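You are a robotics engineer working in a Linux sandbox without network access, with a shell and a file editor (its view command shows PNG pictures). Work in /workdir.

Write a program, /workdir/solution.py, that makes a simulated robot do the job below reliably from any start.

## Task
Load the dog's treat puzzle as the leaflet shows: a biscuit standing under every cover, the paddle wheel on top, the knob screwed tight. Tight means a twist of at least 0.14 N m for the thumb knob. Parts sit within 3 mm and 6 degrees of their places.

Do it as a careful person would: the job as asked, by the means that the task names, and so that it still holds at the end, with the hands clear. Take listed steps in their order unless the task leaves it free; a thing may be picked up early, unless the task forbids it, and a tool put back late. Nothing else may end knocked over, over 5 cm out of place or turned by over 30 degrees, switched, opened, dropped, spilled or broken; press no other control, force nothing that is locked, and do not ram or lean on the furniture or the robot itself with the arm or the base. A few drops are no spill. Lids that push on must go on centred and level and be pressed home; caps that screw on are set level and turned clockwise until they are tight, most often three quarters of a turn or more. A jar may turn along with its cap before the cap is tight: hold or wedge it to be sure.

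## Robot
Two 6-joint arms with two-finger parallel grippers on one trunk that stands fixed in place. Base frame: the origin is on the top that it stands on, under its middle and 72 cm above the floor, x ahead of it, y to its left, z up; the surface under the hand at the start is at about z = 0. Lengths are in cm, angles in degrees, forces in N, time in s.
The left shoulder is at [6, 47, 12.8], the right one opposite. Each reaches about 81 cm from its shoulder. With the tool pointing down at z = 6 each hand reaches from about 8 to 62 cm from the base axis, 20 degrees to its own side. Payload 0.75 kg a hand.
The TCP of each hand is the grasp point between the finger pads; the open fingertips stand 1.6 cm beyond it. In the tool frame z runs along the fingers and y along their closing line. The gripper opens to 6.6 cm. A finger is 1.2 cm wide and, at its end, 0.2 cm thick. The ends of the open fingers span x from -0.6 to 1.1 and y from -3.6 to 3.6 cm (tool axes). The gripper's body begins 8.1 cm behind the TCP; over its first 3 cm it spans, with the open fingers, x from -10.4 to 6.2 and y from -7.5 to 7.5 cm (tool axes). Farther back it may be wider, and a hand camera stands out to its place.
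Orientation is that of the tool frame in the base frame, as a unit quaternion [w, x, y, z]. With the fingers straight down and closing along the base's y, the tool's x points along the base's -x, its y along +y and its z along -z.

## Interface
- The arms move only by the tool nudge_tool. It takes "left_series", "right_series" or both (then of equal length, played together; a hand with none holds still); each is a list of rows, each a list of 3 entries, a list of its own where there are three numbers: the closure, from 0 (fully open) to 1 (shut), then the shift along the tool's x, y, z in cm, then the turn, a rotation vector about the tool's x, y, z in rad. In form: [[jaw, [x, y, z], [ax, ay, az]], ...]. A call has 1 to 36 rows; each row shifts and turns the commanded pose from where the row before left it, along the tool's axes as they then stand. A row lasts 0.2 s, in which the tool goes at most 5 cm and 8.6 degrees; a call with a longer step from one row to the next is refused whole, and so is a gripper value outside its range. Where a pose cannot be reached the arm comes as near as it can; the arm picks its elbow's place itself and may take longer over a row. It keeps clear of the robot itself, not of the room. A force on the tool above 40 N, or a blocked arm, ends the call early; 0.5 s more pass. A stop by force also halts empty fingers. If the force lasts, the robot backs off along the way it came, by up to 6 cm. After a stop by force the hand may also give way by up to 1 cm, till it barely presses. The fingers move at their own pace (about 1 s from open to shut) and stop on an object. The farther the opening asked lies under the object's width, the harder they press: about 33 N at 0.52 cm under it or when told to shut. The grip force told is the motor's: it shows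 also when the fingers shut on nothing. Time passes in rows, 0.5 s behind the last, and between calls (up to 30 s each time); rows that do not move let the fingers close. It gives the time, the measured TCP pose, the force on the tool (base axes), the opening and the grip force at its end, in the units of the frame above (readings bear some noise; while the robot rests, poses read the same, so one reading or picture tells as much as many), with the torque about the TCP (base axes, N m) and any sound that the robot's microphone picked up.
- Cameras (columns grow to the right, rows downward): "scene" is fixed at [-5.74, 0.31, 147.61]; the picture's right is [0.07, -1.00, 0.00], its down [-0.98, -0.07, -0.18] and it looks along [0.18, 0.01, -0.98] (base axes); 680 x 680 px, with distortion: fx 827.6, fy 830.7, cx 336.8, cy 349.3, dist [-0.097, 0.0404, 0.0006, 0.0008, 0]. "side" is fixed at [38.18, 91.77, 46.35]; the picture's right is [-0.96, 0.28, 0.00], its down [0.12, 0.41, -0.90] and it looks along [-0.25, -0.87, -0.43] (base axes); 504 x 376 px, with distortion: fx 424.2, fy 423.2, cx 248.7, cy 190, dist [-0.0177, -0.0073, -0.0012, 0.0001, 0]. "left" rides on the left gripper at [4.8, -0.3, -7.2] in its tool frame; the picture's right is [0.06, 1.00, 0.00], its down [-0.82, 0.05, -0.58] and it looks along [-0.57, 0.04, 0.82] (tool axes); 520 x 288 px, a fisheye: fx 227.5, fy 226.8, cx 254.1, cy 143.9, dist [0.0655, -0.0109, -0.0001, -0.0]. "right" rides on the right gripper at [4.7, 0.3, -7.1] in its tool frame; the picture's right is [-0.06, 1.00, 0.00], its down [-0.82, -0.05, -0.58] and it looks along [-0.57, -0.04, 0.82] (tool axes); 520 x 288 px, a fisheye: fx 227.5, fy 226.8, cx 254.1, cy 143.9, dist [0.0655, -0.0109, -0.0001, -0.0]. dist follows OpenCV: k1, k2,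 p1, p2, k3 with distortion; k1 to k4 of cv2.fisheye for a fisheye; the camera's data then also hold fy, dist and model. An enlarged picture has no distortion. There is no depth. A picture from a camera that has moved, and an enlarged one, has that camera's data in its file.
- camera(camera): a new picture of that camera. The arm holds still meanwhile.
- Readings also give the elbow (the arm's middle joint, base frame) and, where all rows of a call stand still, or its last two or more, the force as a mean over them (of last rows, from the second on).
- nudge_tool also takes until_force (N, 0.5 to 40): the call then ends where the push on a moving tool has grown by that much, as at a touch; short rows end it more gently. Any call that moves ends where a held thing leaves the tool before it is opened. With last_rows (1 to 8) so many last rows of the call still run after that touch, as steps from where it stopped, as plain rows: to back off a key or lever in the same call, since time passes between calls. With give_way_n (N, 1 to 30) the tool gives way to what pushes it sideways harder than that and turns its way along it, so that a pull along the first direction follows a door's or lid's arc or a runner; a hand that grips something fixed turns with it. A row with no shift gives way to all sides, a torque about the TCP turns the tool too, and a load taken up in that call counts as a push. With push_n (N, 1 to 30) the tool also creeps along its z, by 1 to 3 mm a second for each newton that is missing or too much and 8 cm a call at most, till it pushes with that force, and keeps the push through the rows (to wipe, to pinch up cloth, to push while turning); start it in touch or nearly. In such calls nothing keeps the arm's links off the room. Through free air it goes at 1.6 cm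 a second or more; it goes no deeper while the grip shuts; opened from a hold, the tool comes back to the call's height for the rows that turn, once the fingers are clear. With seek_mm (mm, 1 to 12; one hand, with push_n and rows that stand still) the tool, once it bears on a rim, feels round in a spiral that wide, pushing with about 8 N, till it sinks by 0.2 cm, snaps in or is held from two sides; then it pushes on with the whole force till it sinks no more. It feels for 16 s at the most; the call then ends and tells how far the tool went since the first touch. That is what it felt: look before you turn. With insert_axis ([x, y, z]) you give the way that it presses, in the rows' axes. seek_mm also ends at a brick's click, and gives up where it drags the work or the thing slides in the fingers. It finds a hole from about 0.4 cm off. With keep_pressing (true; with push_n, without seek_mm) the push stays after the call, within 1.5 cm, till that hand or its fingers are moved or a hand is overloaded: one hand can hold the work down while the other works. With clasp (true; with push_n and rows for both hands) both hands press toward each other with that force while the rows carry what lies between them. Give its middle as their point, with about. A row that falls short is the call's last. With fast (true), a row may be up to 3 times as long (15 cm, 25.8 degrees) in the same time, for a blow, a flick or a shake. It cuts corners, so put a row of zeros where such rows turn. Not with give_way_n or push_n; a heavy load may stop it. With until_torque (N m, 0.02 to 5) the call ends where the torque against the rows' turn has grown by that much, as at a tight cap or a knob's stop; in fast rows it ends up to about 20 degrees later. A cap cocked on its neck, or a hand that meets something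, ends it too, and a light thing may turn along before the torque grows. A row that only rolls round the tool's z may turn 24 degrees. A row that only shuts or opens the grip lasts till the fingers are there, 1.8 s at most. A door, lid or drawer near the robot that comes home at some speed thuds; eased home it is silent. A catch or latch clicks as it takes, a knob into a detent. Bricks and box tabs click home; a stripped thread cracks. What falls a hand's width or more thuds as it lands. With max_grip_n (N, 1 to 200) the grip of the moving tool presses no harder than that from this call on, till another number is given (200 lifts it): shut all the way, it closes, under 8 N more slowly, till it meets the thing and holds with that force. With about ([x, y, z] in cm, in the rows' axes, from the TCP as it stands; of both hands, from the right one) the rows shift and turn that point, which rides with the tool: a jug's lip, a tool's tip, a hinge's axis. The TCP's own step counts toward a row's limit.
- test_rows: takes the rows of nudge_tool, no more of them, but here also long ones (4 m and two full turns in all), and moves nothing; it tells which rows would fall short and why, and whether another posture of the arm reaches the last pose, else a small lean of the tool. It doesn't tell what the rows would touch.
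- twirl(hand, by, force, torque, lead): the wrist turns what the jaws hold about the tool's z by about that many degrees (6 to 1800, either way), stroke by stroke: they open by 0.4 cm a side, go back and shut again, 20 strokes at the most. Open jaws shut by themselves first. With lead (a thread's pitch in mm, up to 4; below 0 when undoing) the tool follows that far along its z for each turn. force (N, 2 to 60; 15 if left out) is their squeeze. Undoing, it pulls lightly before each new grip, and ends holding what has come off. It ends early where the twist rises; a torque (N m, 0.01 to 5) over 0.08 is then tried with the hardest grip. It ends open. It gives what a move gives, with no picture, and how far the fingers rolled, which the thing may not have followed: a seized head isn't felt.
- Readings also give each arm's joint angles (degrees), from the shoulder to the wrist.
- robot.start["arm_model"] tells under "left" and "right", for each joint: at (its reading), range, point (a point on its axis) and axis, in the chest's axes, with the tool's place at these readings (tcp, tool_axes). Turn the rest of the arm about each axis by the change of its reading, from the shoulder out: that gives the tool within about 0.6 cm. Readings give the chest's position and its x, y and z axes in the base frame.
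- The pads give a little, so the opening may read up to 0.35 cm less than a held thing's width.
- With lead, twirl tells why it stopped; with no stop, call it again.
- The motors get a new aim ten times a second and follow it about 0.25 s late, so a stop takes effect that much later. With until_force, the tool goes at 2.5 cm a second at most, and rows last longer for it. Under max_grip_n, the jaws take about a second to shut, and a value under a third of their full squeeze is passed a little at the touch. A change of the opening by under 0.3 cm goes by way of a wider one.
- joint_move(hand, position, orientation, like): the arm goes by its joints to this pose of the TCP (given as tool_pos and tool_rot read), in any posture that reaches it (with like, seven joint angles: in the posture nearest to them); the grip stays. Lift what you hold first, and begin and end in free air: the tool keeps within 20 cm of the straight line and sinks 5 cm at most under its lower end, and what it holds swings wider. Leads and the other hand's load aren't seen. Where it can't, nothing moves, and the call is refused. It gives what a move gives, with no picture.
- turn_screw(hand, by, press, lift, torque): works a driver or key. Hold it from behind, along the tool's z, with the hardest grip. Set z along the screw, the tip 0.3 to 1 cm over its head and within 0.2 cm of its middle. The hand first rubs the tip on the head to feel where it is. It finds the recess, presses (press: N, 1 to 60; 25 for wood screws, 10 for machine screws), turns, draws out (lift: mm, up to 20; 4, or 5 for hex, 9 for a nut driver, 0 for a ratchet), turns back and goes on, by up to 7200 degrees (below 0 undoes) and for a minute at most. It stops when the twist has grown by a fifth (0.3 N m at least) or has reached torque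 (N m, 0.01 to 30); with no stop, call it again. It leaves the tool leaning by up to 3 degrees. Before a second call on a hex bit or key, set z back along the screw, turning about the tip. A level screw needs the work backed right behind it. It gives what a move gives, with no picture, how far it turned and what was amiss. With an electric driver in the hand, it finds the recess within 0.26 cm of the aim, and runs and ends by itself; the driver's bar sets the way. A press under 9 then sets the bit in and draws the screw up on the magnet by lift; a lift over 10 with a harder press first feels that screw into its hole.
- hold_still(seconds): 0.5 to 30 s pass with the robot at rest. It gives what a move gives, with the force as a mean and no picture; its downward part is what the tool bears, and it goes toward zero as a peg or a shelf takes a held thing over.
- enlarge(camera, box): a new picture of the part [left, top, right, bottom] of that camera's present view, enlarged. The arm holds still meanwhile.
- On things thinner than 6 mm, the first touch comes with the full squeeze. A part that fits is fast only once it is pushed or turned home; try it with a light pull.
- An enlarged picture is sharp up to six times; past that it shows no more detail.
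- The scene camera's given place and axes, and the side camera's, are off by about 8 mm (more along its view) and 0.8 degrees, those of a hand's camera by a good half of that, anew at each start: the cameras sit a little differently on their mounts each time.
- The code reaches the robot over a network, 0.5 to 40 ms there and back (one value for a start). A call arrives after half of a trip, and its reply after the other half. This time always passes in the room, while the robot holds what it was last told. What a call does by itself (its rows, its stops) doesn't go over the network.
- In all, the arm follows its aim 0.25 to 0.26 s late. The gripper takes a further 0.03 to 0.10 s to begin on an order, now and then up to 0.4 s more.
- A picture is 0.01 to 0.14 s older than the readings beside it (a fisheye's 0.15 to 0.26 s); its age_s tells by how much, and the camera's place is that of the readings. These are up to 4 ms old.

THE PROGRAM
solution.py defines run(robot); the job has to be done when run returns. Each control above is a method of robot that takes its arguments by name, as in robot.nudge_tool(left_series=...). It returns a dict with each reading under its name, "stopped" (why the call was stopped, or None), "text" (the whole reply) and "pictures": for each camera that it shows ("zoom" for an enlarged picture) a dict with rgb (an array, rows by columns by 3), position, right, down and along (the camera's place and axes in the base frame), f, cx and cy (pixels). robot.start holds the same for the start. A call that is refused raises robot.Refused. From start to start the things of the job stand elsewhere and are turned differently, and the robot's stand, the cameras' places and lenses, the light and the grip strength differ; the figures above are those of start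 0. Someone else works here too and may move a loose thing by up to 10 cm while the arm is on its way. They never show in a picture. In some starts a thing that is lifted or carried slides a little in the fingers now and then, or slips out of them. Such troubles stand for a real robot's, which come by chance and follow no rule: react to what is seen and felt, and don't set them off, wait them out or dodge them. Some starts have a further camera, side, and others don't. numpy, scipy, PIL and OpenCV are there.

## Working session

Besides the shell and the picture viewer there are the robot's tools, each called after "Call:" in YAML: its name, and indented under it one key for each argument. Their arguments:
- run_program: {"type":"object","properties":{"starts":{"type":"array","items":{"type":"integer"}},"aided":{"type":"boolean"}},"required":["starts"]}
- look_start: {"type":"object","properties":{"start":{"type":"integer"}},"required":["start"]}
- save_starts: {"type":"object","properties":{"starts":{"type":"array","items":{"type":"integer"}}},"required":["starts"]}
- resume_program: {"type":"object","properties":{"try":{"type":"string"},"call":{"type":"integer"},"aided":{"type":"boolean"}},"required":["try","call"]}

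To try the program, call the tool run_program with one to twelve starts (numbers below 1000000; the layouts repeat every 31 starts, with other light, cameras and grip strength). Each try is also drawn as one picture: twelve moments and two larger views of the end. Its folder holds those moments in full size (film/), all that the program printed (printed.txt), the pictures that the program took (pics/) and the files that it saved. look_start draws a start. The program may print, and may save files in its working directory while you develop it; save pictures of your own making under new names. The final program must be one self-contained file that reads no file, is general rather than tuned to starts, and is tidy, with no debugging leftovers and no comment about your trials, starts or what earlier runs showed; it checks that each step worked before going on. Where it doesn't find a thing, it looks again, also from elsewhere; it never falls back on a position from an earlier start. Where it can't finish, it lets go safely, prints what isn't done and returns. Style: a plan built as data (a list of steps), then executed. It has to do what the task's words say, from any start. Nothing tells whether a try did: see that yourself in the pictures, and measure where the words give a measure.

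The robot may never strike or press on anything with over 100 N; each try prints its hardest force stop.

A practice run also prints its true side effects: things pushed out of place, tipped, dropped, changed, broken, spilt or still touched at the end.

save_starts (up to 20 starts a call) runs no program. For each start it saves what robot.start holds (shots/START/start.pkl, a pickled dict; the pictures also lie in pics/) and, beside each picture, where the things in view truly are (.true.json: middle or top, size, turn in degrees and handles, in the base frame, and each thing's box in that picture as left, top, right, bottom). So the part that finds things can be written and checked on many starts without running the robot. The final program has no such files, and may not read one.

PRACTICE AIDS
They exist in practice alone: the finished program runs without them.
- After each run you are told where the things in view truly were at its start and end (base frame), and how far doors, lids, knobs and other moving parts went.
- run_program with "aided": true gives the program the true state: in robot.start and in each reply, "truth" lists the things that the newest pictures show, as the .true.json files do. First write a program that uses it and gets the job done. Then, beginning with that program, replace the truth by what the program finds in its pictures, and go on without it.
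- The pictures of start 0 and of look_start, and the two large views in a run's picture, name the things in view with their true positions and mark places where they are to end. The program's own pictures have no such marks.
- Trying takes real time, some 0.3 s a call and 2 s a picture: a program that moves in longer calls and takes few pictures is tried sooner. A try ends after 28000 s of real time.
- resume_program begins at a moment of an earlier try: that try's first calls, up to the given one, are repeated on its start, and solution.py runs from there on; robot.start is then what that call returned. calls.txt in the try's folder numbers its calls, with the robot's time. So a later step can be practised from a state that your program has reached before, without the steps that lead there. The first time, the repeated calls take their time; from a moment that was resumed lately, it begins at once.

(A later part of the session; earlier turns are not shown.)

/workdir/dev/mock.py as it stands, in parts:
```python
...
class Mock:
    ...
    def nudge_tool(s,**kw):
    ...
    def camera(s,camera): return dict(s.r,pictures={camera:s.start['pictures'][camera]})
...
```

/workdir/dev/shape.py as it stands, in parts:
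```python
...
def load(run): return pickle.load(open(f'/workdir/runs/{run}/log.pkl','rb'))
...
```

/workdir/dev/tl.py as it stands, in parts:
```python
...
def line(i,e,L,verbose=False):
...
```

```bash
cd /workdir; cat dev/p7_plan.py
```

```text
# ---------------------------------------------------------------- choosing grips and ways

PAD = np.array([0.4, 0.0, 1.0])
TRAVEL_HEIGHT = 15.0
CLEARANCE = 0.7
# The hand keeps before the leaflets, which lean back, and off the wall on the right.
FRONT, FRONT_SLOPE, RIGHT_WALL = 47.0, 0.3, -57.5
GRIPPER_BODY = np.array([(x, y, z) for x in (-2.5, 0, 2.5) for y in np.linspace(-7.5, 7.5, 7) for z in (-7.5, -11)]
                        + [(x, y, -15) for x in (-7, 0, 3) for y in (-3, 3)]
                        + [(x, y, z) for x, z in ((-5, -8.1), (-7.7, -8.1), (-10.4, -8.1), (-10.4, -11), (4.5, -7.3), (6.5, -6), (7.8, -8))
                           for y in (-2.4, 0, 2.4)])
FINGER_POINTS = np.array([(x, y, z) for z, low, high, thick in ((1.5, -0.15, 0.95, 0.15), (0.3, -0.5, 1.15, 0.6), (-1, -0.9, 1.4, 1.2),
                                                                (-2.3, -1.3, 1.6, 1.8), (-3.7, -2, 2.1, 3.4), (-5.5, -2, 2.1, 3.6))
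                          for x in (low, high) for y in (0.1, thick)])
TILTS = (0, 8, -8, 16, -16, 24, -24, 32, -32, 40, -40, 45, -45, 50, -50, 58, -58)


def grip_of(kind, tilt):
    """A part's pose in the tool's axes, with the tool leaning by tilt about the fingers' closing line."""
    axes = (turn("y", -tilt) @ DOWN).T
    return frame(PAD * [kind is not KNOB, 1, 1] - axes[:, 2] * kind.pinch, axes @ turn("z", 90))


def end_for_end(kind, pose):
    return pose @ frame(UP * kind.height, DOWN)


def likenesses(kind, pose):
    """The pose of a part at every turn that offers the fingers the same hold."""
    poses = pose @ frames(np.zeros(3), turns("z", np.arange(0, 360, {0: 15, 120: 60}.get(kind.period, kind.period))))
    return np.vstack([poses, end_for_end(kind, poses)]) if kind in (BISCUIT, HUB) and tilt_of(pose) > 45 else poses


def tool_poses(kind, pose, grip):
    """Every pose of the tool at which it holds a part so, the part being at this pose."""
    return likenesses(kind, pose) @ inverse(grip)


def beyond(values, limit, scale):
    return (np.maximum(values - limit, 0) / scale) ** 2


def posture_cost(arm, joints):
    """How ill the arm's postures suit: near a joint's end, stretched out, at the trunk, or with the elbow at the wall."""
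    waist, shoulder, elbow, roll, pitch, _ = np.moveaxis(joints, -1, 0)
    waist, shoulder = np.radians(waist), np.radians(shoulder)
    corner = arm.shoulder[1, 3] + np.sin(waist) * (32.5 * np.sin(shoulder) - 2 * np.cos(shoulder)) - 3.5 * np.abs(np.cos(waist))
    wrist = UPPER_ARM * np.sin(shoulder + np.radians(CROOK)) + FOREARM * np.sin(shoulder + np.radians(elbow))
    trunk = np.array(TRUNK) - arm.shoulder[:2, 3]
    ahead, beside = trunk[0] * np.cos(waist) + trunk[1] * np.sin(waist), trunk[0] * np.sin(waist) - trunk[1] * np.cos(waist)
    cost = (beyond(-elbow, -45, 20) + beyond(elbow, 152, 3) + beyond(-pitch, -35, 15) + beyond(np.abs(roll), 30, 40) + beyond(pitch, 112, 12)
            + beyond(-corner, -RIGHT_WALL - 4, 1.0) + beyond(-np.hypot(beside, np.maximum(ahead - wrist, 0)), -10, 1.0))
    return np.where(np.all((joints > JOINT_RANGE[0]) & (joints < JOINT_RANGE[1]), -1), cost, np.inf)


def crowding(poses, gap, cylinders):
    """How close the gripper comes to the table, the room and the things that stand about."""
    shape = np.vstack(both_fingers(FINGER_POINTS, gap) + [GRIPPER_BODY])
    margin = np.where(shape[:, 2] > -3, 0.4, 1.3)
    x, y, z = np.moveaxis(poses[:, :3, :3] @ shape.T + poses[:, :3, 3:], 1, 0)
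    front = np.maximum(FRONT, poses[:, 0, 3:] + 2.5)
    cost = (2 * beyond(0.75 * margin - z, 0, 0.6 * margin).max(1) + beyond(x - FRONT_SLOPE * z, front - 2, 1.5).max(1)
            + beyond(-y, -RIGHT_WALL - 2.5, 1.0).max(1))
    for cx, cy, radius, height in cylinders:
        near = np.hypot(poses[:, 0, 3] - cx, poses[:, 1, 3] - cy) < radius + 16
        clearance = np.maximum(np.hypot(x[near] - cx, y[near] - cy) - radius, z[near] - height)
        cost[near] += 2 * beyond(margin - clearance, 0, margin).max(1)
    return cost


def pose_cost(arm, poses, gap, cylinders):
    """The cost of working at each of these tool poses, coming down on it from above."""
    higher = poses.copy()
    higher[:, 2, 3] += 3.5
    joints = arm.joints_for(poses)
    cost = np.maximum(posture_cost(arm, joints), posture_cost(arm, arm.joints_for(higher))) + (joints[:, 5] / 300) ** 2
    cost[(np.abs(poses[:, 2, 1]) > 0.12) | (poses[:, 2, 2] > -0.45)] = np.inf
    for shunned in arm.shunned:
        cost += 30 * np.exp(-np.sum((joints - shunned) ** 2, 1) / 12 ** 2)
    possible = cost < 50
    cost[possible] += crowding(poses[possible], gap, cylinders)
    # The camera should look down on the work.
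    steepness = -(poses[:, :3, :3] @ arm.mount[:3, 2])[:, 2]
    return cost + beyond(-steepness, -0.75, 0.7)


def best_pose(arm, kind, pose, grip, cylinders):
    poses = tool_poses(kind, pose, grip)
    cost = pose_cost(arm, poses, kind.width + 2 * CLEARANCE, cylinders)
    return cost.min(), poses[np.argmin(cost)]


def grip_costs(arms, kind, pose, cylinders):
    """The least cost, for each arm and tilt, of holding a part that is at this pose."""
    poses = np.array([tool_poses(kind, pose, grip_of(kind, tilt)) for tilt in TILTS])
    return np.array([pose_cost(arm, poses.reshape(-1, 4, 4), kind.width + 2 * CLEARANCE, cylinders).reshape(len(TILTS), -1).min(1)
                     for arm in arms]) + 0.5 * (np.array(TILTS) / 40) ** 2


def overhead(arm, pose, height=TRAVEL_HEIGHT):
    """Joint angles for the tool over a pose at some height, or as near to that as the arm and the wall allow."""
    raised = shifted(pose, UP * max(0, height - pose[2, 3]))
    outward = unit((raised[:3, 3] - HAND * raised[:3, 2] - arm.shoulder[:3, 3]) * [1, 1, 0])
    steps = np.arange(0, 14, 0.5)
    joints = arm.joints_for(np.array([shifted(raised, step * outward) for step in steps]), reach=59.8)
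    joints = np.clip(joints, JOINT_RANGE[0] + 0.1, JOINT_RANGE[1] - 0.1)
    return joints[np.argmin(posture_cost(arm, joints) + 0.4 * steps)]


def nearest(poses, pose):
    return poses[np.argmin(np.linalg.norm((poses - pose)[:, :3, :3], axis=(1, 2)))]


def route(arm, pose):
    """Waypoints from where the tool is to a pose: up, across above everything, and down.

    Shoulder and elbow arrive from above, where friction keeps them from sagging."""
    here, goal = arm.tool(), arm.joints_for(pose, reach=60.4)
    before = np.maximum(goal - RUN_UP * [0, 1, 1, 0, 0, 0], JOINT_RANGE[0])
    if np.linalg.norm((pose - here)[:2, 3]) < 3.5 and np.linalg.norm(twist_to(here, pose)[3:]) < 0.2:
        return [before, goal]
    first, last = overhead(arm, here), overhead(arm, pose)
    across = [overhead(arm, arm.tool(joints)) for joints in np.linspace(first, last, 7)[1:-1]]
    low = [arm.joints_for(shifted(end, UP * np.clip(TRAVEL_HEIGHT - end[2, 3], 0, 3.5)), reach=60.4) for end in (here, pose)]
    low[1][1:3] = np.minimum(low[1], before)[1:3]
    return [low[0], first, *across, last, low[1], goal]
```

```bash
cd /workdir; cat dev/p8_job.py
```

```text
# ---------------------------------------------------------------- the job

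# Postures of the right arm (the left one mirrors them): out of the way, and a round of views over its half of the table.
PARKED = (14, -13, 98, 0, 95, 14)
SURVEY = [(27, -2, 98, 2, 113, 34), (9, -14, 107, 23, 95, 70), (55, -7, 100, 24, 81, 102), (55, 27, 60, 29, 95, 60),
          (68, 35, 40, 24, 117, 66), (51, 38, 42, 0, 115, 1), (75, 13, 74, 0, 93, -45), (48, 1, 97, 0, 82, -52),
          (43, 1, 95, -22, 103, -22)]
GRIP_FORCE, TURNING_FORCE = 15, 25
# The hand sinks by this much while its fingers shut.
SAG = 0.15
# The wrist's roll to either side while it screws, and the twist (N m) beyond its friction that counts as safely tight.
STROKE, TIGHT = 150, 0.27
# Above this cost a part is first set down elsewhere and taken anew, if that costs less.
AWKWARD = 6.0
Move = namedtuple("Move", "cost arm thing grip target place")


def mirrored(arm, joints):
    return np.array(joints, float) * [-arm.sign, 1, 1, -arm.sign, 1, -arm.sign]


def levelled(pose):
    return frame([*pose[:2, 3], 0], turn("z", yaw_of(pose)))


def showing(kind):
    """What shows of a part in its place: a biscuit's foot is sunk in its well."""
    return [piece._replace(floor=SPIGOT_TOP + 0.1) for piece in kind.pieces] if kind is BISCUIT else kind.pieces


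def tips_height(pose):
    return apply(pose, FINGER_TIP)[:, 2].min()


class Job:
    def __init__(self, robot):
        self.arms = [Arm(robot, "left"), Arm(robot, "right")]
        self.board = self.bare = None
        self.things = []
        self.twists = []
        self.upset = self.tight = self.checked = False

    # ------------------------------------------------------------ what is known

    def seated(self):
        return [thing for thing in self.things if thing.place]

    def vacant(self, places):
        return [place for place in places if all(thing.place is not place for thing in self.things)]

    def uncovered(self):
        """The seated parts that have nothing on top of them."""
        return [thing for thing in self.seated() if not any(
            np.hypot(*(other.seat - thing.seat)[:2, 3]) < 1 and other.middle()[2] > thing.middle()[2] for other in self.seated())]

    def set_board(self, pose):
        self.board = levelled(pose)
        for thing in self.seated():
            thing.pose = self.board @ thing.seat

    def board_model(self):
        """The board as it looks with the parts that are on it."""
        return BOARD + [Piece(apply(thing.seat, piece.corners), piece.colour if thing.kind in COVERS.values() else None, 0.1)
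                        for thing in self.seated() for piece in thing.kind.pieces if piece.facing is None]

    def fit_seated(self, thing, pictures, slack=0.3):
        """A part's pose on the board, where its neighbours may hide it; it has about that much room to the sides."""
        others = [Piece(apply(inverse(thing.pose) @ other.pose, piece.corners), None)
                  for other in self.seated() if other is not thing for piece in other.kind.pieces if piece.facing is None]
        turning = 10 if thing.kind.period else 0.1
        return fit_model(pictures, showing(thing.kind) + others, thing.pose, belief([slack, slack, 0.4], [1, 1, turning]), 0.5)

    def sits_well(self, thing, pictures):
        fit = self.fit_seated(thing, pictures)
        error = twist_to(nearest(likenesses(thing.kind, self.board @ thing.place.pose), fit.pose), fit.pose)
        LOG(None, "note", name=thing.kind.name, share=fit.share, seen=fit.seen, error=error * [1, 1, 1, 57, 57, 57])  #DEV
        return fit.share > 0.45 and np.hypot(*error[:2]) < 0.5 and error[2] < 0.45 + 0.35 * (thing.kind is KNOB)

    def obstacles(self, thing=None, place=None):
        """Upright cylinders round everything but a part and the place that it goes to."""
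        x, y = self.board[:2, 3]
        around = [(x, y, 1.0, POST_TOP)] + [(*apply(self.board, well)[:2], 2.0, SPIGOT_TOP) for well in WELLS]
        around += [cylinder for other in self.things if other is not thing for cylinder in other.cylinders()]
        if place:
            foot = (self.board @ place.pose)[:3, 3]
            around = [cylinder for cylinder in around if np.hypot(*(cylinder[:2] - foot[:2])) > 1]
        return ROBOT_BODY + [(x, y, BOARD_RADIUS, DECK)] + around

    # ------------------------------------------------------------ looking round

    def park(self, arm):
        joints = mirrored(arm, PARKED)
        if np.abs(arm.joints - joints).max() > 5:
            arm.move(route(arm, arm.tool(joints)))

    def use(self, arm):
        for other in self.arms:
            if other is not arm:
                self.park(other)

    def survey(self):
        """Pictures of the whole table from both hands, as pairs (arm, picture)."""
        views = []
        for arm in self.arms:
            self.use(arm)
            self.park(arm)
            for joints in SURVEY:
                arm.move([mirrored(arm, joints)], rest=2)
                views.append((arm, arm.look()))
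            arm.move([mirrored(arm, PARKED)])
        return views

    def get_ready(self):
        """Find where the cameras sit and how the arms err, then the board and the parts."""
        for arm in self.arms:
            arm.move([mirrored(arm, PARKED)], rest=1)
            for joints in SURVEY[:4]:
                if arm.find_mount():
                    break
                arm.move([mirrored(arm, joints)], rest=1)
        for _ in range(3):
            views = self.survey()
            for arm in self.arms:
                arm.wood = wood_of([picture for owner, picture in views if owner is arm])
            for arm, picture in views:
                picture.wood = arm.wood
            sights = [(arm, picture, find_board(picture)) for arm, picture in views]
            sights = [sight for sight in sights if sight[2].share > 0.7 and sight[2].seen > 150]
            if any(sum(sight[0] is arm for sight in sights) < 3 for arm in self.arms):
                continue
            board, misfits = calibrate(self.arms, sights)
            LOG(None, "calibrated", board=board, misfits=misfits)  #DEV
            if np.mean(misfits < 2.5) > 0.8:
                for arm, picture in views:
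                    picture.camera = arm.tool(picture.joints) @ arm.mount
                self.set_board(board)
                return self.take_stock([picture for _, picture in views])
        raise Trouble("the board was not seen clearly")

    def take_stock(self, pictures):
        """Strike off the seated parts that are no longer in their places, and find all the loose ones."""
        sound = []
        for _ in range(3):
            for thing in self.uncovered():
                if thing in sound or self.sits_well(thing, nearest_views(pictures, thing.middle())):
                    sound.append(thing)
                else:
                    thing.place = None
        self.things = self.seated() + loose_parts(pictures, self.board, self.seated())
        self.bare = bare_table(pictures)

    def look_again(self):
        """Find the board and the loose parts anew."""
        pictures = [picture for _, picture in self.survey()]
        fit = fit_model(pictures, self.board_model(), self.board, belief([1, 1, 0.1], [0.1, 0.1, 4]), 1.2)
        if fit.share < 0.5:
            fit = max((find_board(picture, self.board_model()) for picture in pictures), key=lambda fit: fit.seen * fit.share ** 4)
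            fit = fit._replace(pose=nearest(fit.pose @ frames(np.zeros(3), turns("z", [0, 180])), self.board))
        if fit.share > 0.5:
            self.set_board(fit.pose)
        self.take_stock(pictures)
        self.upset = False

    # ------------------------------------------------------------ choosing

    def costs_at(self, kind, pose, obstacles, place=None):
        costs = grip_costs(self.arms, kind, pose, obstacles)
        if place is KNOB_PLACE:
            costs[:, 1:] = np.inf
        return np.minimum(costs, 200)

    def move_for(self, thing, costs, target, place):
        arm, tilt = np.unravel_index(np.argmin(costs), costs.shape)
        return Move(costs.min(), self.arms[arm], thing, grip_of(thing.kind, TILTS[tilt]), target, place)

    def free_spots(self, thing):
        """Poses on bare table with room for a part and the fingers round it, the nearest to it first."""
        room = thing.kind.radius + (8.5 if thing.kind is WHEEL else 1.5)
        spots = TABLE[::8, ::8][(mean_over(self.bare, 0, room) > 0.93)[::8, ::8]]
        spots = spots[(spots[:, 0] > 10) & (spots[:, 0] < FRONT - 4) & (np.abs(spots[:, 1]) < 45)]
        for x, y, radius, _ in self.obstacles(thing):
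            spots = spots[np.hypot(spots[:, 0] - x, spots[:, 1] - y) > radius + room + 0.5]
        return [frame(spot) for spot in spots[np.argsort(np.linalg.norm(spots - thing.middle(), axis=1))]]

    def cheapest(self, places):
        """The next move: parts are matched to the places so that no awkward pair is left over."""
        things = [thing for thing in self.things if not thing.place and any(place.kind is thing.kind for place in places)]
        if not things:
            raise Trouble(f"no loose {places[0].kind.name} was found")
        picks = [self.costs_at(thing.kind, thing.pose, self.obstacles(thing)) for thing in things]
        puts = [self.costs_at(place.kind, self.board @ place.pose, self.obstacles(None, place), place) for place in places]
        table = np.array([[min((pick + put).min(), 20) if thing.kind is place.kind else 1e3 for place, put in zip(places, puts)]
                          for thing, pick in zip(things, picks)])
        i, j = min(zip(*linear_sum_assignment(table)), key=lambda pair: table[pair] - 4 * (tilt_of(things[pair[0]].pose) > 45))
        thing, place = things[i], places[j]
        move = self.move_for(thing, picks[i] + puts[j], self.board @ place.pose, place)
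        if move.cost > AWKWARD:
            for spot in self.free_spots(thing)[:30]:
                there = self.costs_at(thing.kind, spot, self.obstacles(thing))
                relay = self.move_for(thing, picks[i] + there + (there + puts[j]).min() + 2.5, spot, None)
                move = min(move, relay, key=lambda option: option.cost)
        LOG(None, "choose", name=thing.kind.name, cost=move.cost, side_=move.arm.side, grip=move.grip, pose=thing.pose, target=move.target, relay=move.place is None)  #DEV
        return move

    def reachable(self, arm, pose):
        """Ask the robot whether the tool gets to a pose and a little farther; if not, that posture is shunned."""
        farther = shifted(pose, 0.6 * (unit((arm.shoulder - pose)[:3, 3] * [1, 1, 0]) - UP))
        if arm.can_follow(route(arm, pose) + [arm.joints_for(farther)]):
            return True
        arm.shunned.append(arm.joints_for(pose))
        return False

    def choose(self, places):
        """The cheapest move that the arm can make."""
        for _ in range(25):
            cost, arm, thing, grip, target, place = move = self.cheapest(places)
            if cost > 60:
                break
            self.use(arm)
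            ends = (thing.pose, self.obstacles(thing)), (target, self.obstacles(thing, place))
            if all(self.reachable(arm, best_pose(arm, thing.kind, pose, grip, obstacles)[1]) for pose, obstacles in ends):
                return move
        raise Trouble(f"there is no way to bring the {thing.kind.name} to its place")

    # ------------------------------------------------------------ handling

    def pick(self, move):
        arm, thing, kind = move.arm, move.thing, move.thing.kind
        _, pose = best_pose(arm, kind, thing.pose, move.grip, self.obstacles(thing))
        rise = max(cylinder[3] for cylinder in thing.cylinders()) - tips_height(pose) + 1.2
        arm.jaw = 0.0
        arm.move(route(arm, shifted(pose, (rise + 1.0) * UP)), rest=2)
        picture = arm.look() if kind is WHEEL else arm.look(thing.middle(), 2 * kind.radius + 4)
        fit = fit_resting([picture], kind, thing.pose, 0.7)
        if fit.share < 0.5:
            raise Trouble(f"the {kind.name} is no longer where it was")
        thing.pose = fit.pose
        pose = nearest(tool_poses(kind, thing.pose, move.grip), pose)
        self.grasp(arm, kind, pose, rise, GRIP_FORCE)
        found = inverse(arm.tool()) @ thing.pose
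        if found[:3, 2] @ move.grip[:3, 2] < 0:
            found = end_for_end(kind, found)
        arm.held, arm.grip = thing, frame(found[:3, 3] * [1, 0, 1], nearest(likenesses(kind, move.grip), found)[:3, :3])

    def grasp(self, arm, kind, pose, rise, force, tolerance=0.12):
        """Come down on a pose from that far above it and shut the fingers."""
        arm.jaw = 1 - (kind.width + 2 * CLEARANCE) / FULL_GAP
        if arm.settle(shifted(pose, rise * UP), PAD, tolerance) > 0.4:
            arm.shunned.append(arm.joints_for(pose))
            raise Trouble(f"the {arm.side} hand does not get over the {kind.name}")
        if arm.lower(pose[2, 3] + SAG, rise - 0.6) > 0.6:
            arm.lift(rise)
            arm.shunned.append(arm.joints_for(pose))
            raise Trouble(f"the fingers met something beside the {kind.name}")
        arm.set_gap(0, max_grip_n=force)
        if not -0.6 < arm.gap - kind.width < 0.45:
            raise Trouble(f"the fingers did not close on the {kind.name}")

    def check_grip(self, arm, picture, pieces=None):
        """Measure how the part sits in the fingers; those with a round body may have turned in them."""
        kind, tool = arm.held.kind, arm.tool(picture.joints)
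        turning = np.diag(np.radians([0, 0, 0, 0, 0, 10 * (kind in (WHEEL, KNOB))]) ** 2)
        for reach in (0.5, 1.3):
            spread = np.linalg.inv(belief([0.4, 0.06, 0.4], [0.5, 6 * reach, 0.5], arm.grip[:3, :3])) + turning
            fit = fit_model([picture], pieces or kind.pieces, tool @ arm.grip, np.linalg.inv(spread), reach)
            if fit.share > 0.5:
                arm.grip = inverse(tool) @ fit.pose
                return fit.pose
        raise Trouble(f"the {kind.name} is not seen in the hand")

    def check_board(self, pictures):
        fit = fit_model(pictures, self.board_model(), self.board, belief([0.5, 0.5, 0.15], [0.25, 0.25, 2]), 0.6)
        if fit.share < 0.5:
            raise Trouble("the board is no longer where it was")
        self.set_board(fit.pose)
        return fit.pose

    def close_views(self, arm, thing):
        """An enlarged picture of a seated part and a wide one, with the camera's pose taken from the board."""
        pictures = [arm.look(thing.middle(), 2 * thing.kind.radius + 4), arm.look()]
        seen = self.check_board(pictures)
        for picture in pictures:
            picture.camera = self.board @ inverse(seen) @ picture.camera
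        return pictures

    def aim(self, arm, place):
        """Look at the held part and the board together; gives the pose at which the part belongs."""
        kind = arm.held.kind
        pictures = [arm.look(apply(arm.tool() @ arm.grip, UP * kind.height / 3), 2 * kind.radius + 5), arm.look()]
        pose = self.check_grip(arm, pictures[0])
        for picture in pictures:
            for piece in kind.pieces:
                picture.paint(picture.blocked, apply(inverse(picture.camera) @ pose, piece.corners), 0.1)
        return self.check_board(pictures) @ place.pose

    def insert(self, arm, place):
        """Lower the held part into its place."""
        kind = arm.held.kind
        _, pose = best_pose(arm, kind, self.board @ place.pose, arm.grip, self.obstacles(arm.held, place))
        rise = place.threshold - place.pose[2, 3] + 0.8
        # The post's tip shows only beside a part that is held over it.
        aside = -2.6 * unit(pose[:3, 0] * [1, 1, 0]) * (place.threshold == POST_TOP)
        for _ in range(4):
            arm.move(route(arm, shifted(pose, (rise + 0.4) * UP + aside)), rest=2)
            target = self.aim(arm, place)
            pose = nearest(tool_poses(kind, target, arm.grip), pose)
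            if arm.settle(shifted(pose, rise * UP), arm.grip[:3, 3], 0.05) > 0.3:
                arm.shunned.append(arm.joints_for(pose))
                raise Trouble(f"the {arm.side} hand does not get over the place of the {kind.name}")
            # The fingertips stay out of the wells; a part drops the last bit by itself.
            spare = max(0.05, SPIGOT_TOP + 0.35 - tips_height(pose)) if kind is BISCUIT else 0.05
            arm.lower(pose[2, 3] + spare, first=1.9)
            seen = self.check_grip(arm, arm.look(apply(target, UP * kind.height / 2), 2 * kind.radius + 4), showing(kind))
            LOG(arm, "inserted", name=kind.name, target=target, seen=seen, grip=arm.grip, goal=pose)  #DEV
            error = (seen - target)[:3, 3]
            if error[2] < 0.5 + spare and np.hypot(*error[:2]) < 0.5:
                return
            arm.lift(pose[2, 3] + rise - arm.tool()[2, 3] + 0.5)
        raise Trouble(f"the {kind.name} does not go into its place")

    def release(self, arm):
        """Open the fingers and, once they are truly open, draw them off."""
        gap = min(arm.gap + 2 * CLEARANCE + 0.8, FULL_GAP)
        arm.held = None
        arm.set_gap(gap)
        for _ in range(3):
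            if arm.gap < gap - 0.6:
                arm.set_gap(gap)
            if arm.gap < gap - 0.6:
                arm.lift(0.4)
        arm.lift(3.5)

    def set_down(self, arm, spot):
        """Stand the held part on the table."""
        thing = arm.held
        _, pose = best_pose(arm, thing.kind, spot, arm.grip, self.obstacles(thing))
        arm.move(route(arm, shifted(pose, 2 * UP)), rest=2)
        with suppress(Trouble):
            self.check_grip(arm, arm.look(apply(arm.tool() @ arm.grip, UP * thing.kind.height / 2), 2 * thing.kind.radius + 4))
        pose = nearest(tool_poses(thing.kind, spot, arm.grip), pose)
        arm.settle(shifted(pose, 1.5 * UP), arm.grip[:3, 3], 0.3)
        arm.lower(pose[2, 3] - 0.1)
        thing.pose = levelled(arm.tool() @ arm.grip)
        self.release(arm)

    def bring(self, places):
        """Bring one part to a fitting place among these, or to a spot from which it will get there."""
        _, arm, thing, _, target, place = move = self.choose(self.vacant(places))
        self.pick(move)
        if place is None:
            return self.set_down(arm, target)
        self.insert(arm, place)
        thing.place, thing.seat = place, frame(place.pose[:3, 3], turn("z", yaw_of(inverse(self.board) @ arm.tool() @ arm.grip)))
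        self.set_board(self.board)
        self.checked = False
        if place is KNOB_PLACE:
            self.tight = False
            self.wind(arm, thing)
        self.release(arm)
        if not self.sits_well(thing, self.close_views(arm, thing)):
            raise Trouble(f"the {thing.kind.name} does not sit in its place")

    def clear_hands(self):
        """Set down what is still held, and open the hands."""
        for arm in self.arms:
            if arm.held and not arm.held.place and arm.gap > 0.5 * arm.held.kind.width:
                self.set_down(arm, self.free_spots(arm.held)[0])
            elif arm.jaw > 0.9:
                self.release(arm)
            arm.held, arm.jaw = None, 0.0

    # ------------------------------------------------------------ screwing

    def check_knob(self, arm, knob):
        """Measure the knob's turn and height on the post."""
        fit = self.fit_seated(knob, self.close_views(arm, knob)[:1], slack=0.06)
        if fit.share < 0.4:
            raise Trouble("the knob is not seen on the post")
        knob.seat = frame(fit.pose[2, 3] * UP, turn("z", yaw_of(fit.pose) - yaw_of(self.board)))
        self.set_board(self.board)
        LOG(None, "note", knob=fit.pose[:3, 3], share=fit.share, yaw=yaw_of(fit.pose), board=yaw_of(self.board))  #DEV

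    def wind(self, arm, knob):
        """Turn the gripped knob as far as the wrist goes, gently where it resists; tells whether it became tight.

        Most readings are of the knob running free, so their median is the wrist's own friction."""
        start, twist, step = arm.tool(), 0.0, 4
        for _ in range(100):
            if twist > TIGHT or arm.joints[5] > STROKE:
                break
            self.twists.append(arm.roll(step))
            twist = self.twists[-1] - np.clip(np.median(self.twists), 0.1, 0.22)
            step = 12 if twist < 0.08 and step == 12 else 3 if twist > 0.04 else 12
            LOG(arm, "note", twist=twist, raw=self.twists[-1], q=arm.joints[5], lag=arm.aim[5] - arm.joints[5], z=arm.tool()[2, 3], g=arm.gap)  #DEV
        knob.seat = knob.seat @ frame(axes=turn("z", yaw_of(arm.tool()) - yaw_of(start)))
        self.set_board(self.board)
        return twist > TIGHT

    def tighten(self):
        """Take the knob with the wrist wound back and turn it, stroke after stroke, till it is tight and down on the wheel."""
        knob = next(thing for thing in self.seated() if thing.kind is KNOB)
        grip = grip_of(KNOB, 0)
        arm = self.arms[np.argmin(self.costs_at(KNOB, knob.pose, self.obstacles(knob, KNOB_PLACE))[:, 0])]
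        self.use(arm)
        for _ in range(9):
            poses = tool_poses(KNOB, knob.pose, grip)
            pose = poses[np.argmin(np.abs(arm.joints_for(poses)[:, 5] + STROKE - 25))]
            arm.move(route(arm, shifted(pose, 3.2 * UP)), rest=2)
            self.check_knob(arm, knob)
            pose = nearest(tool_poses(KNOB, knob.pose, grip), pose)
            self.grasp(arm, KNOB, shifted(pose, UP * max(0, KNOB_HOME + 0.6 - tips_height(pose))), 2.2, TURNING_FORCE, 0.07)
            tight = self.wind(arm, knob)
            self.release(arm)
            if tight:
                self.check_knob(arm, knob)
                self.tight = knob.seat[2, 3] < KNOB_HOME + 0.5
                break
        if not self.tight:
            raise Trouble("the knob does not draw down tight")

    def check_all(self):
        self.look_again()
        self.checked = True

    def withdraw(self):
        self.clear_hands()
        for arm in self.arms:
            self.park(arm)


Step = namedtuple("Step", "name act done")


def filling(name, places):
    return Step(name, lambda job: job.bring(places), lambda job: not job.vacant(places))


PLAN = [
    Step("find the board and the parts", Job.get_ready, lambda job: job.bare is not None),
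    filling("stand a biscuit in every well", WELL_PLACES),
    filling("put a cover over every biscuit", COVER_PLACES),
    filling("slide the hub onto the post", [HUB_PLACE]),
    filling("put the paddle wheel on top", [WHEEL_PLACE]),
    filling("set the knob on the post", [KNOB_PLACE]),
    Step("screw the knob tight", Job.tighten, lambda job: job.tight),
    Step("check the whole puzzle", Job.check_all, lambda job: job.checked),
]
MOST_ACTS, MOST_SETBACKS = 70, 7


def run(robot):
    """Work on the first step of the plan that is not done, so that whatever comes undone is done anew."""
    signal.signal(signal.SIGALRM, ALARM); signal.alarm(2400); RECORD.append(dict(tag="start", truth=robot.start.get("truth"))); LOG.fits = True  #DEV
    try:  #DEV
        work(robot)  #DEV
    finally:  #DEV
        SAVE()  #DEV
def work(robot):  #DEV
    job = Job(robot)
    setbacks = 0
    for _ in range(MOST_ACTS):
        pending = [step for step in PLAN if not step.done(job)]
        if not pending or setbacks > MOST_SETBACKS:
            break
        try:
            if job.upset:
                job.clear_hands()
                job.look_again()
            else:
                seated = len(job.seated())
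                pending[0].act(job)
                setbacks *= len(job.seated()) == seated
        except Trouble as trouble:
            print(f"Setback at '{pending[0].name}': {trouble}")
            LOG(None, "trouble", text=str(trouble))  #DEV
            job.upset = job.bare is not None
            setbacks += 1
    try:
        job.withdraw()
    except Trouble as trouble:
        print(f"The hands are not clear: {trouble}")
    pending = [step.name for step in PLAN if not step.done(job)]
    print("Not done: " + "; ".join(pending) if pending else "The puzzle is loaded.")
```

```bash
cd /workdir; cat dev/x_knob2.py | head -60; ls runs | tail -8; ls runs/016_start4 | head; awk '$2>735 && $2<765' runs/016_start4/calls.txt; cat runs/016_start4/printed.txt | head -20; nproc
```

```text
import numpy as np, pickle
def run(robot):
    def tr():
        tr={t["name"][-4:]:(t["foot_top_z"][0],t["yaw"]) for t in robot.camera(camera="right")["truth"] if t["name"][-4:] in("knob","heel","oard")}
        return tr
    def go(rows,**kw): return robot.nudge_tool(right_series=rows,**kw)
    def roll(jaw,deg,step=23): n=int(abs(deg)/step)+1; return [[jaw,[0,0,0],[0,0,float(np.radians(deg/n))]]]*n
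    def q(r): return r["right_joint angles"][-1]
    def extra(r): return [l for l in r["text"].split("\n") if not l.startswith(("left","right_","chest","t:","right joints"))]
    r=go(roll(.2,-60)+[[.2,[0,0,.3],[0,0,0]]]); r=go([[1,[0,0,0],[0,0,0]]],max_grip_n=25); print(tr(),r["right_finger_gap"],r["right_grip_force"])
    q0=q(r); 
    for sign,n,step in ((-1,12,4),(1,50,3)):
        s=[]; 
        for k in range(n):
            r=go(roll(1,sign*step,1.1)); s.append("%.1f:%.2f"%(q(r)-q0,r["right_moment"][2]))
            if k%8==7: s.append(str(list(tr().values())))
            if extra(r): s.append(str(extra(r)))
            if r["right_moment"][2]>1.5: break
        print(" ".join(s)); print(tr(),r["right_finger_gap"])
015_start5
015_start9
016_start10
016_start2
016_start4
016_start6
016_start7
016_start8
calls.txt
film
film.png
log.pkl
pics
printed.txt
solution.py
521 735.5 s nudge_tool
522 737.5 s nudge_tool
523 739.4 s nudge_tool
524 741.0 s nudge_tool
525 741.9 s nudge_tool
526 743.2 s nudge_tool
527 743.9 s nudge_tool
528 744.9 s nudge_tool
529 745.8 s nudge_tool
530 746.7 s nudge_tool
531 747.6 s nudge_tool
532 748.6 s nudge_tool
533 749.5 s nudge_tool
534 750.4 s nudge_tool
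535 751.3 s nudge_tool
536 752.3 s nudge_tool
537 753.2 s nudge_tool
538 754.1 s nudge_tool
539 755.1 s nudge_tool
540 756.0 s nudge_tool
541 756.9 s nudge_tool
542 757.9 s nudge_tool
543 758.9 s nudge_tool
544 759.8 s nudge_tool
545 760.8 s nudge_tool
546 761.8 s nudge_tool
547 762.8 s nudge_tool
548 763.7 s nudge_tool
549 764.6 s nudge_tool
Setback at 'stand a biscuit in every well': the left arm's move was cut short (stopped in row 9 (left hand): the held thing left the tool; the commanded pose is now the measured one)
Setback at 'screw the knob tight': the knob does not draw down tight
Traceback (most recent call last):
  File "solution.py", line 1423, in run
    work(robot)  #DEV
    ~~~~^^^^^^^
  File "solution.py", line 1436, in work
    job.look_again()
    ~~~~~~~~~~~~~~^^
  File "solution.py", line 1122, in look_again
    pictures = [picture for _, picture in self.survey()]
                                          ~~~~~~~~~~~^^
  File "solution.py", line 1077, in survey
    views.append((arm, arm.look()))
                       ~~~~~~~~^^
  File "solution.py", line 639, in look
2
```

```bash
cd /workdir; cat dev/tl.py; cat dev/ed.py; for r in 016_start2 016_start8 016_start10; do wc -l runs/$r/calls.txt; awk '{print $4}' runs/$r/calls.txt | sort | uniq -c; tail -1 runs/$r/calls.txt; done
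```

```text
"""timeline: tl.py run [from to] ; pictures: tl.py run show i j k ..."""
from shape import *
def line(i,e,L,verbose=False):
    t=e['tag']
    if t=='choose': return f"{i} CHOOSE {e['name']} {e['side_']} cost {e['cost']:.1f} tilt {np.degrees(np.arctan2(e['grip'][0,2],-e['grip'][2,2])):.0f} at {e['pose'][:3,3].round(1)} lean {tilt_of(e['pose']):.0f} -> {e['target'][:2,3].round(1)} relay {e['relay']}"
    if t=='trouble': return f"{i} TROUBLE {e['text']}"
    if t=='inserted': return f"{i} inserted {e['name']} seen-target {(e['seen']-e['target'])[:3,3].round(2)} tilt {tilt_of(e['seen']):.1f} tool-goal {(e['tool']-e['goal'])[:3,3].round(2)} grip {e['grip'][:3,3].round(2)} t {e['reply']['t']:.0f}"
    if t=='calibrated': return f"{i} calibrated {e['board'][:2,3].round(2)} {yaw_of(e['board']):.1f} misfit max {e['misfits'].max():.1f} n {len(e['misfits'])}"
    if t=='note': return f"{i} note "+' '.join(f'{k}={np.round(v,2) if isinstance(v,(float,np.ndarray)) else v}' for k,v in e.items() if k not in('tag','reply','tool','joints'))
    if not verbose: return
    if t=='fit':
        p,seen,share,_=e['fit']; g=e['guess']
        return f"{i}   fit {e['pieces'][0][1]} pics {e['pictures']} seen {seen} share {share:.2f} pos {p[:3,3].round(2)} moved {(p-g)[:3,3].round(2)} dyaw {wrap(yaw_of(p)-yaw_of(g)):.1f} tilt {tilt_of(p):.1f}"
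    if t=='look': return f"{i}   look {e['side']} tool {e['tool'][:3,3].round(2)} gap {e['gap']}"
    if t=='settle': return f"{i}   settle {e['miss'].round(2)}"
    if t=='play' and verbose>1: r=e['reply']; s=e['side']; return f"{i}   play {s} tool {e['tool'][:3,3].round(2)} q {e['joints'].round(1)} lag {(e['aim']-e['joints']).round(1)} F {r[s+'_contact_force']} gap {e['gap']} {r['stopped'] or ''} {e['options'] or ''} t {r['t']:.0f}"
    if t=='found': return f"{i}   found {e['name']} {e['fit'][0][:3,3].round(2)} share {e['fit'][2]:.2f}"
def overlay(L,i,size=330,fits=True):
    e=L[i]; p=pic_of(e); items=[]
    for f in L[i:i+8]:
        if fits and f['tag']=='fit' and i in f['pictures']: items.append(([Piece(*q) for q in f['pieces']],inverse(p.camera)@f['fit'][0]))
    im=draw(p,items,1 if p.fisheye is None else 2,3 if p.fisheye is None else 2)
    return cv2.resize(im,None,fx=size/im.shape[0],fy=size/im.shape[0],interpolation=cv2.INTER_AREA)
if __name__=='__main__':
    L=load(sys.argv[1])
    if len(sys.argv)>2 and sys.argv[2] in('show','raw'):
        size=int(sys.argv[3]); cols=int(sys.argv[4]); idx=list(map(int,sys.argv[5:]))
        mont([overlay(L,i,size,sys.argv[2]=='show') for i in idx],cols,labels=idx)
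    else:
        a,b,v=(int(sys.argv[2]),int(sys.argv[3]),int(sys.argv[4]) if len(sys.argv)>4 else 1) if len(sys.argv)>2 else (0,len(L),0)
        for i in range(a,min(b,len(L))):
            s=line(i,L[i],L,v)
            if s: print(s)
def sub(f,old,new,n=1):
    s=open('/workdir/dev/'+f).read(); assert s.count(old)>=1,(f,old); assert n!=1 or s.count(old)==1,('many',f,old); open('/workdir/dev/'+f,'w').write(s.replace(old,new))
def between(f,a,b,new):
    s=open('/workdir/dev/'+f).read(); i=s.index(a); j=s.index(b,i) if b else len(s); open('/workdir/dev/'+f,'w').write(s[:i]+new+s[j:])
650 runs/016_start2/calls.txt
     74 camera
     68 enlarge
    478 nudge_tool
     30 test_rows
650 850.0 s nudge_tool
691 runs/016_start8/calls.txt
     92 camera
     69 enlarge
    500 nudge_tool
     30 test_rows
691 924.7 s nudge_tool
611 runs/016_start10/calls.txt
     73 camera
     70 enlarge
    438 nudge_tool
     30 test_rows
611 793.7 s nudge_tool
```

```bash
cd /workdir/dev; export OMP_NUM_THREADS=1 OPENBLAS_NUM_THREADS=1; python3 - <<'E'
from tl import *
L=load('016_start4')
for i,e in enumerate(L):
    if e['tag']=='play' and 680<e['reply']['t']<747 and (i%1==0) and (e['options'] or e['reply']['t']>733 or e['reply']['t']<700): print(line(i,e,L,2)[:200])
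    if e['tag'] in('inserted',) and 'knob' in e['name']: print(line(i,e,L,2))
E
cd ..; awk '$2>685 && $2<700' runs/016_start4/calls.txt
```

```text
830   play right tool [ 28.4  -33.18   1.91] q [ 30.6  18.3 114.8   1.8  78.6   0.5] lag [ 0.2  0.1  0.7  0.8 -0.4 -0.1] F [1.2, -0.6, 2.9] gap 5.83   t 681
831   play right tool [ 28.57 -33.03   5.12] q [ 30.7  14.6 112.7   1.8  84.2   0.8] lag [ 0.1 -1.4 -0.   0.8 -0.  -0.4] F [1.2, -1.3, -5.0] gap 5.83   t 683
833   play right tool [ 28.32 -33.32   5.69] q [ 30.7  -8.4 134.    1.4  52.8   2.2] lag [-0.3 -0.2  0.6  0.6  0.1 -0.5] F [1.4, 0.1, 4.0] gap 6.6   t 686
836   play right tool [ 27.9  -33.45   4.45] q [ 30.5  -7.1 135.6   2.   50.6   0.6] lag [0.3 0.2 0.4 0.9 0.1 0. ] F [2.3, -0.5, 3.6] gap 5.03   t 688
838   play right tool [ 27.9  -33.4    2.57] q [ 30.7  -4.  136.9   1.9  46.5   0.7] lag [ 0.1 -0.1  0.6  0.9 -0.  -0. ] F [0.6, 0.2, 2.9] gap 5.03   t 689
839   play right tool [ 27.85 -33.43   2.13] q [ 30.7  -3.5 137.4   1.9  45.5   0.7] lag [ 0.1  0.   0.5  0.9 -0.1 -0.1] F [1.7, 0.3, 3.6] gap 5.03   t 690
840   play right tool [ 27.82 -33.44   2.08] q [ 30.7  -3.3 137.4   2.   45.4   0.7] lag [ 0.1 -0.1  0.5  0.9 -0.1 -0. ] F [0.9, 0.9, 3.4] gap 3.64  {'max_grip_n': 15} t 692
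841   play right tool [37.38 -3.71 11.7 ] q [53.5 38.8 52.1  1.1 88.4 23.1] lag [-0.2 -0.8  1.1  0.9 -0.7  0.1] F [0.7, 2.2, 3.0] gap 3.64   t 696
846   play right tool [34.81 -5.24 10.53] q [54.5 33.  64.6  1.8 82.8 23.8] lag [ 0.1 -0.5  0.2  1.3  0.1  0.3] F [-0.6, -1.7, 2.2] gap 3.64   t 698
848   play right tool [34.94 -5.12 11.42] q [54.3 32.4 63.9  2.4 83.2 24.2] lag [ 0.1 -0.5  0.7  1.1 -0.3  0.1] F [2.3, 1.1, 3.2] gap 3.61   t 700
853 inserted thumb knob seen-target [0.33 0.28 0.17] tilt 6.1 tool-goal [0.13 0.17 0.51] grip [-0.17 -0.05  2.36] t 701
898   play right tool [35.09 -5.26 11.96] q [  54.5   31.5   64.5    2.1   82.8 -149.3] lag [ 0.1 -0.7  1.   1.  -0.4  0.3] F [2.5, 0.9, 3.4] gap 5.08   t 734
900   play right tool [35.1  -5.4  11.85] q [  54.5   31.2   65.1    1.9   82.4 -149.3] lag [ 0.2 -0.7  0.7  1.2 -0.2  0.4] F [1.9, 0.7, 3.3] gap 5.08   t 736
902   play right tool [34.85 -5.31 11.92] q [  54.6   31.1   65.2    2.3   82.4 -149.2] lag [ 0.1 -0.5  0.6  0.9 -0.2  0.3] F [1.9, 1.1, 4.0] gap 5.08   t 738
904   play right tool [34.99 -5.33 11.95] q [  54.6   31.1   65.1    2.    82.4 -149.2] lag [ 0.1 -0.5  0.7  1.  -0.2  0.3] F [1.5, 2.2, 4.6] gap 5.08   t 739
906   play right tool [34.9  -5.39 10.27] q [  54.6   31.5   67.6    2.    79.7 -149.2] lag [ 0.1 -0.5  0.4  1.  -0.2  0.3] F [1.8, 1.9, 2.8] gap 5.08   t 741
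907   play right tool [34.86 -5.4   9.8 ] q [  54.6   31.5   68.5    2.    78.6 -149.2] lag [ 0.1 -0.3  0.1  1.   0.1  0.3] F [1.3, 0.9, 3.6] gap 5.08   t 742
908   play right tool [34.93 -5.49  9.76] q [  54.6   31.6   68.5    1.7   78.7 -149. ] lag [ 0.  -0.3  0.1  1.3 -0.   0.1] F [0.1, 0.0, 4.4] gap 3.6  {'max_grip_n': 25} t 743
909   play right tool [34.92 -5.48  9.76] q [  54.6   31.6   68.5    1.7   78.7 -145.1] lag [ 0.1 -0.4  0.2  1.3 -0.1  0.2] F [2.3, 1.8, 4.8] gap 3.61   t 744
911   play right tool [34.85 -5.52  9.76] q [  54.7   31.6   68.4    1.8   78.9 -133.2] lag [ 0.  -0.4  0.2  1.2 -0.2  0.3] F [-2.7, -4.5, 3.8] gap 3.61   t 745
913   play right tool [34.87 -5.43  9.74] q [  54.6   31.6   68.4    1.9   78.5 -121.4] lag [ 0.1 -0.4  0.2  1.1  0.1  0.5] F [-0.2, -0.8, 5.0] gap 3.61   t 746
915   play right tool [34.81 -5.47  9.74] q [  54.6   31.7   68.3    1.9   78.8 -109.4] lag [ 0.  -0.5  0.3  1.1 -0.1  0.5] F [0.5, -1.0, 2.5] gap 3.61   t 747
484 685.9 s nudge_tool
485 685.9 s enlarge
486 687.8 s nudge_tool
487 689.3 s nudge_tool
488 690.2 s nudge_tool
489 691.8 s nudge_tool
490 695.5 s nudge_tool
491 695.5 s enlarge
492 695.6 s camera
493 697.8 s nudge_tool
494 699.7 s nudge_tool
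```

```bash
cd /workdir; cat > solution.py <<'E'
import numpy as np
from scipy.spatial.transform import Rotation
def run(robot):
    def tr(r=None):
        T=robot.camera(camera="right")["truth"]
        return [(t["name"],{k:v for k,v in t.items() if k in("middle","foot_top_z","tilt","yaw","top")}) for t in T if "round" in t["name"] or "board" in t["name"]]
    def go(rows,**kw): return robot.nudge_tool(right_series=rows,**kw)
    r=robot.start; w,x,y,z=r["right_tool_rot"]; R=Rotation.from_quat([x,y,z,w]).as_matrix(); d=R.T@[0,0,-1]
    print(r["right_tool_pos"],R.round(2)); print(tr())
    r=go([[1,[0,0,0],[0,0,0]]])
    for k in range(8):
        r=go([[1,(d*(0.6 if k<2 else 0.3)/2).tolist(),[0,0,0]]]*2)
        print(k,r["right_tool_pos"],r["right_contact_force"],r["stopped"])
        if k in(3,5,7): print(tr())
    r=go([[1,(-d).tolist(),[0,0,0]]]*4); print(tr())
E
```

```text
(no output)
```

Call:
resume_program:
  try: "016_start7"
  call: 273
  aided: true

```text
start 7: the program ran to its end; ended at 406 s after 15 calls; force stops 0; side effects: none; picture: runs/017_start7/film.png
truly, at the start (base frame, cm): treat puzzle board middle [31.0, -2.5, 4.2], turned -95.0 degrees; dog biscuit middle [20.8, 37.6, 1.3], turned 12.0 degrees; round cover middle [30.1, -24.1, 1.8], turned -61.0 degrees; dog biscuit middle [13.2, 15.0, 1.3], turned 136.0 degrees; square cover middle [40.8, -44.7, 1.8], turned 152.0 degrees; dog biscuit middle [33.1, 24.5, 0.9], turned 96.0 degrees; hexagonal cover middle [14.2, -31.4, 1.8], turned 169.0 degrees; dog biscuit middle [49.1, 9.2, 1.3], turned 146.0 degrees; round cover middle [24.6, -33.6, 1.8], turned -94.0 degrees; dog biscuit middle [48.2, -0.6, 1.3], turned 64.0 degrees; square cover middle [38.1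, -25.4, 1.8], turned -169.0 degrees; dog biscuit middle [10.8, 4.5, 1.3], turned -53.0 degrees; hexagonal cover middle [31.3, -39.6, 1.8], turned 118.0 degrees; spinner hub middle [47.2, -23.9, 2.0], turned 179.0 degrees; paddle wheel middle [42.6, 24.2, 0.8], turned 91.0 degrees; thumb knob middle [13.4, -18.9, 1.0], turned 99.0 degrees
truly, at the end (base frame, cm): treat puzzle board middle [31.0, -2.5, 4.2], turned -95.0 degrees; dog biscuit middle [31.7, 6.0, 3.3], turned -6.0 degrees; round cover middle [31.7, 6.0, 4.0], turned -50.0 degrees; dog biscuit middle [23.5, -6.0, 3.3], turned 146.0 degrees; square cover middle [40.8, -44.7, 1.8], turned 152.0 degrees; dog biscuit middle [24.2, 2.4, 3.3], turned -169.0 degrees; hexagonal cover middle [14.2, -31.4, 1.8], turned 169.0 degrees; dog biscuit middle [38.7, 1.0, 3.3], turned 171.0 degrees; round cover middle [30.2, -10.8, 3.8], turned -84.0 degrees; dog biscuit middle [30.3, -10.7, 3.3], turned -57.0 degrees; square cover middle [37.9, -7.3, 3.8], turned -95.0 degrees; dog biscuit middle [37.8, -7.2, 3.3], turned -87.0 degrees; hexagonal cover middle [38.6, 1.2, 3.8], turned 145.0 degrees; spinner hub middle [47.2, -23.9, 2.0], turned 179.0 degrees; paddle wheel middle [42.6, 24.2, 0.8], turned 91.0 degrees; thumb knob middle [13.4, -18.9, 1.0], turned 99.0 degrees
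[32.48, 5.53, 8.74] [[-0.61 -0.79  0.02]
 [-0.79  0.61  0.05]
 [-0.05  0.02 -1.  ]]
[('treat puzzle board', {'yaw': -95.0, 'tilt': 0, 'foot_top_z': [0.0, 8.4]}), ('round cover', {'yaw': -50.0, 'tilt': 5, 'foot_top_z': [2.1, 6.0]}), ('round cover', {'yaw': -84.0, 'tilt': 0, 'foot_top_z': [2.0, 5.5]})]
0 [32.43, 5.76, 8.44] [5.9, 11.0, 2.2] None
1 [32.44, 5.74, 7.51] [6.7, 13.2, 1.2] None
2 [32.4, 5.74, 7.46] [7.9, 16.0, 5.1] None
3 [32.39, 5.76, 7.44] [7.3, 14.7, 6.2] None
[('treat puzzle board', {'yaw': -95.0, 'tilt': 0, 'foot_top_z': [0.0, 8.4]}), ('round cover', {'yaw': -50.0, 'tilt': 5, 'foot_top_z': [2.1, 6.0]}), ('round cover', {'yaw': -84.0, 'tilt': 0, 'foot_top_z': [2.0, 5.5]})]
4 [32.38, 5.76, 7.42] [6.7, 14.1, 6.6] None
5 [32.41, 5.76, 7.4] [6.6, 12.0, 7.9] None
[('treat puzzle board', {'yaw': -95.0, 'tilt': 0, 'foot_top_z': [0.0, 8.4]}), ('round cover', {'yaw': -50.0, 'tilt': 5, 'foot_top_z': [2.0, 6.0]}), ('round cover', {'yaw': -84.0, 'tilt': 0, 'foot_top_z': [2.0, 5.5]})]
6 [32.41, 5.76, 7.38] [5.5, 9.9, 9.2] None
7 [32.41, 5.77, 7.37] [-2.2, -7.9, 7.4] None
[('treat puzzle board', {'yaw': -95.0, 'tilt': 0, 'foot_top_z': [0.0, 8.4]}), ('round cover', {'yaw': -50.0, 'tilt': 6, 'foot_top_z': [2.0, 6.0]}), ('round cover', {'yaw': -84.0, 'tilt': 0, 'foot_top_z': [2.0, 5.5]})]
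[('treat puzzle board', {'yaw': -95.0, 'tilt': 0, 'foot_top_z': [0.0, 8.4]}), ('round cover', {'yaw': -50.0, 'tilt': 5, 'foot_top_z': [2.0, 5.9]}), ('round cover', {'yaw': -84.0, 'tilt': 0, 'foot_top_z': [2.0, 5.5]})]
```

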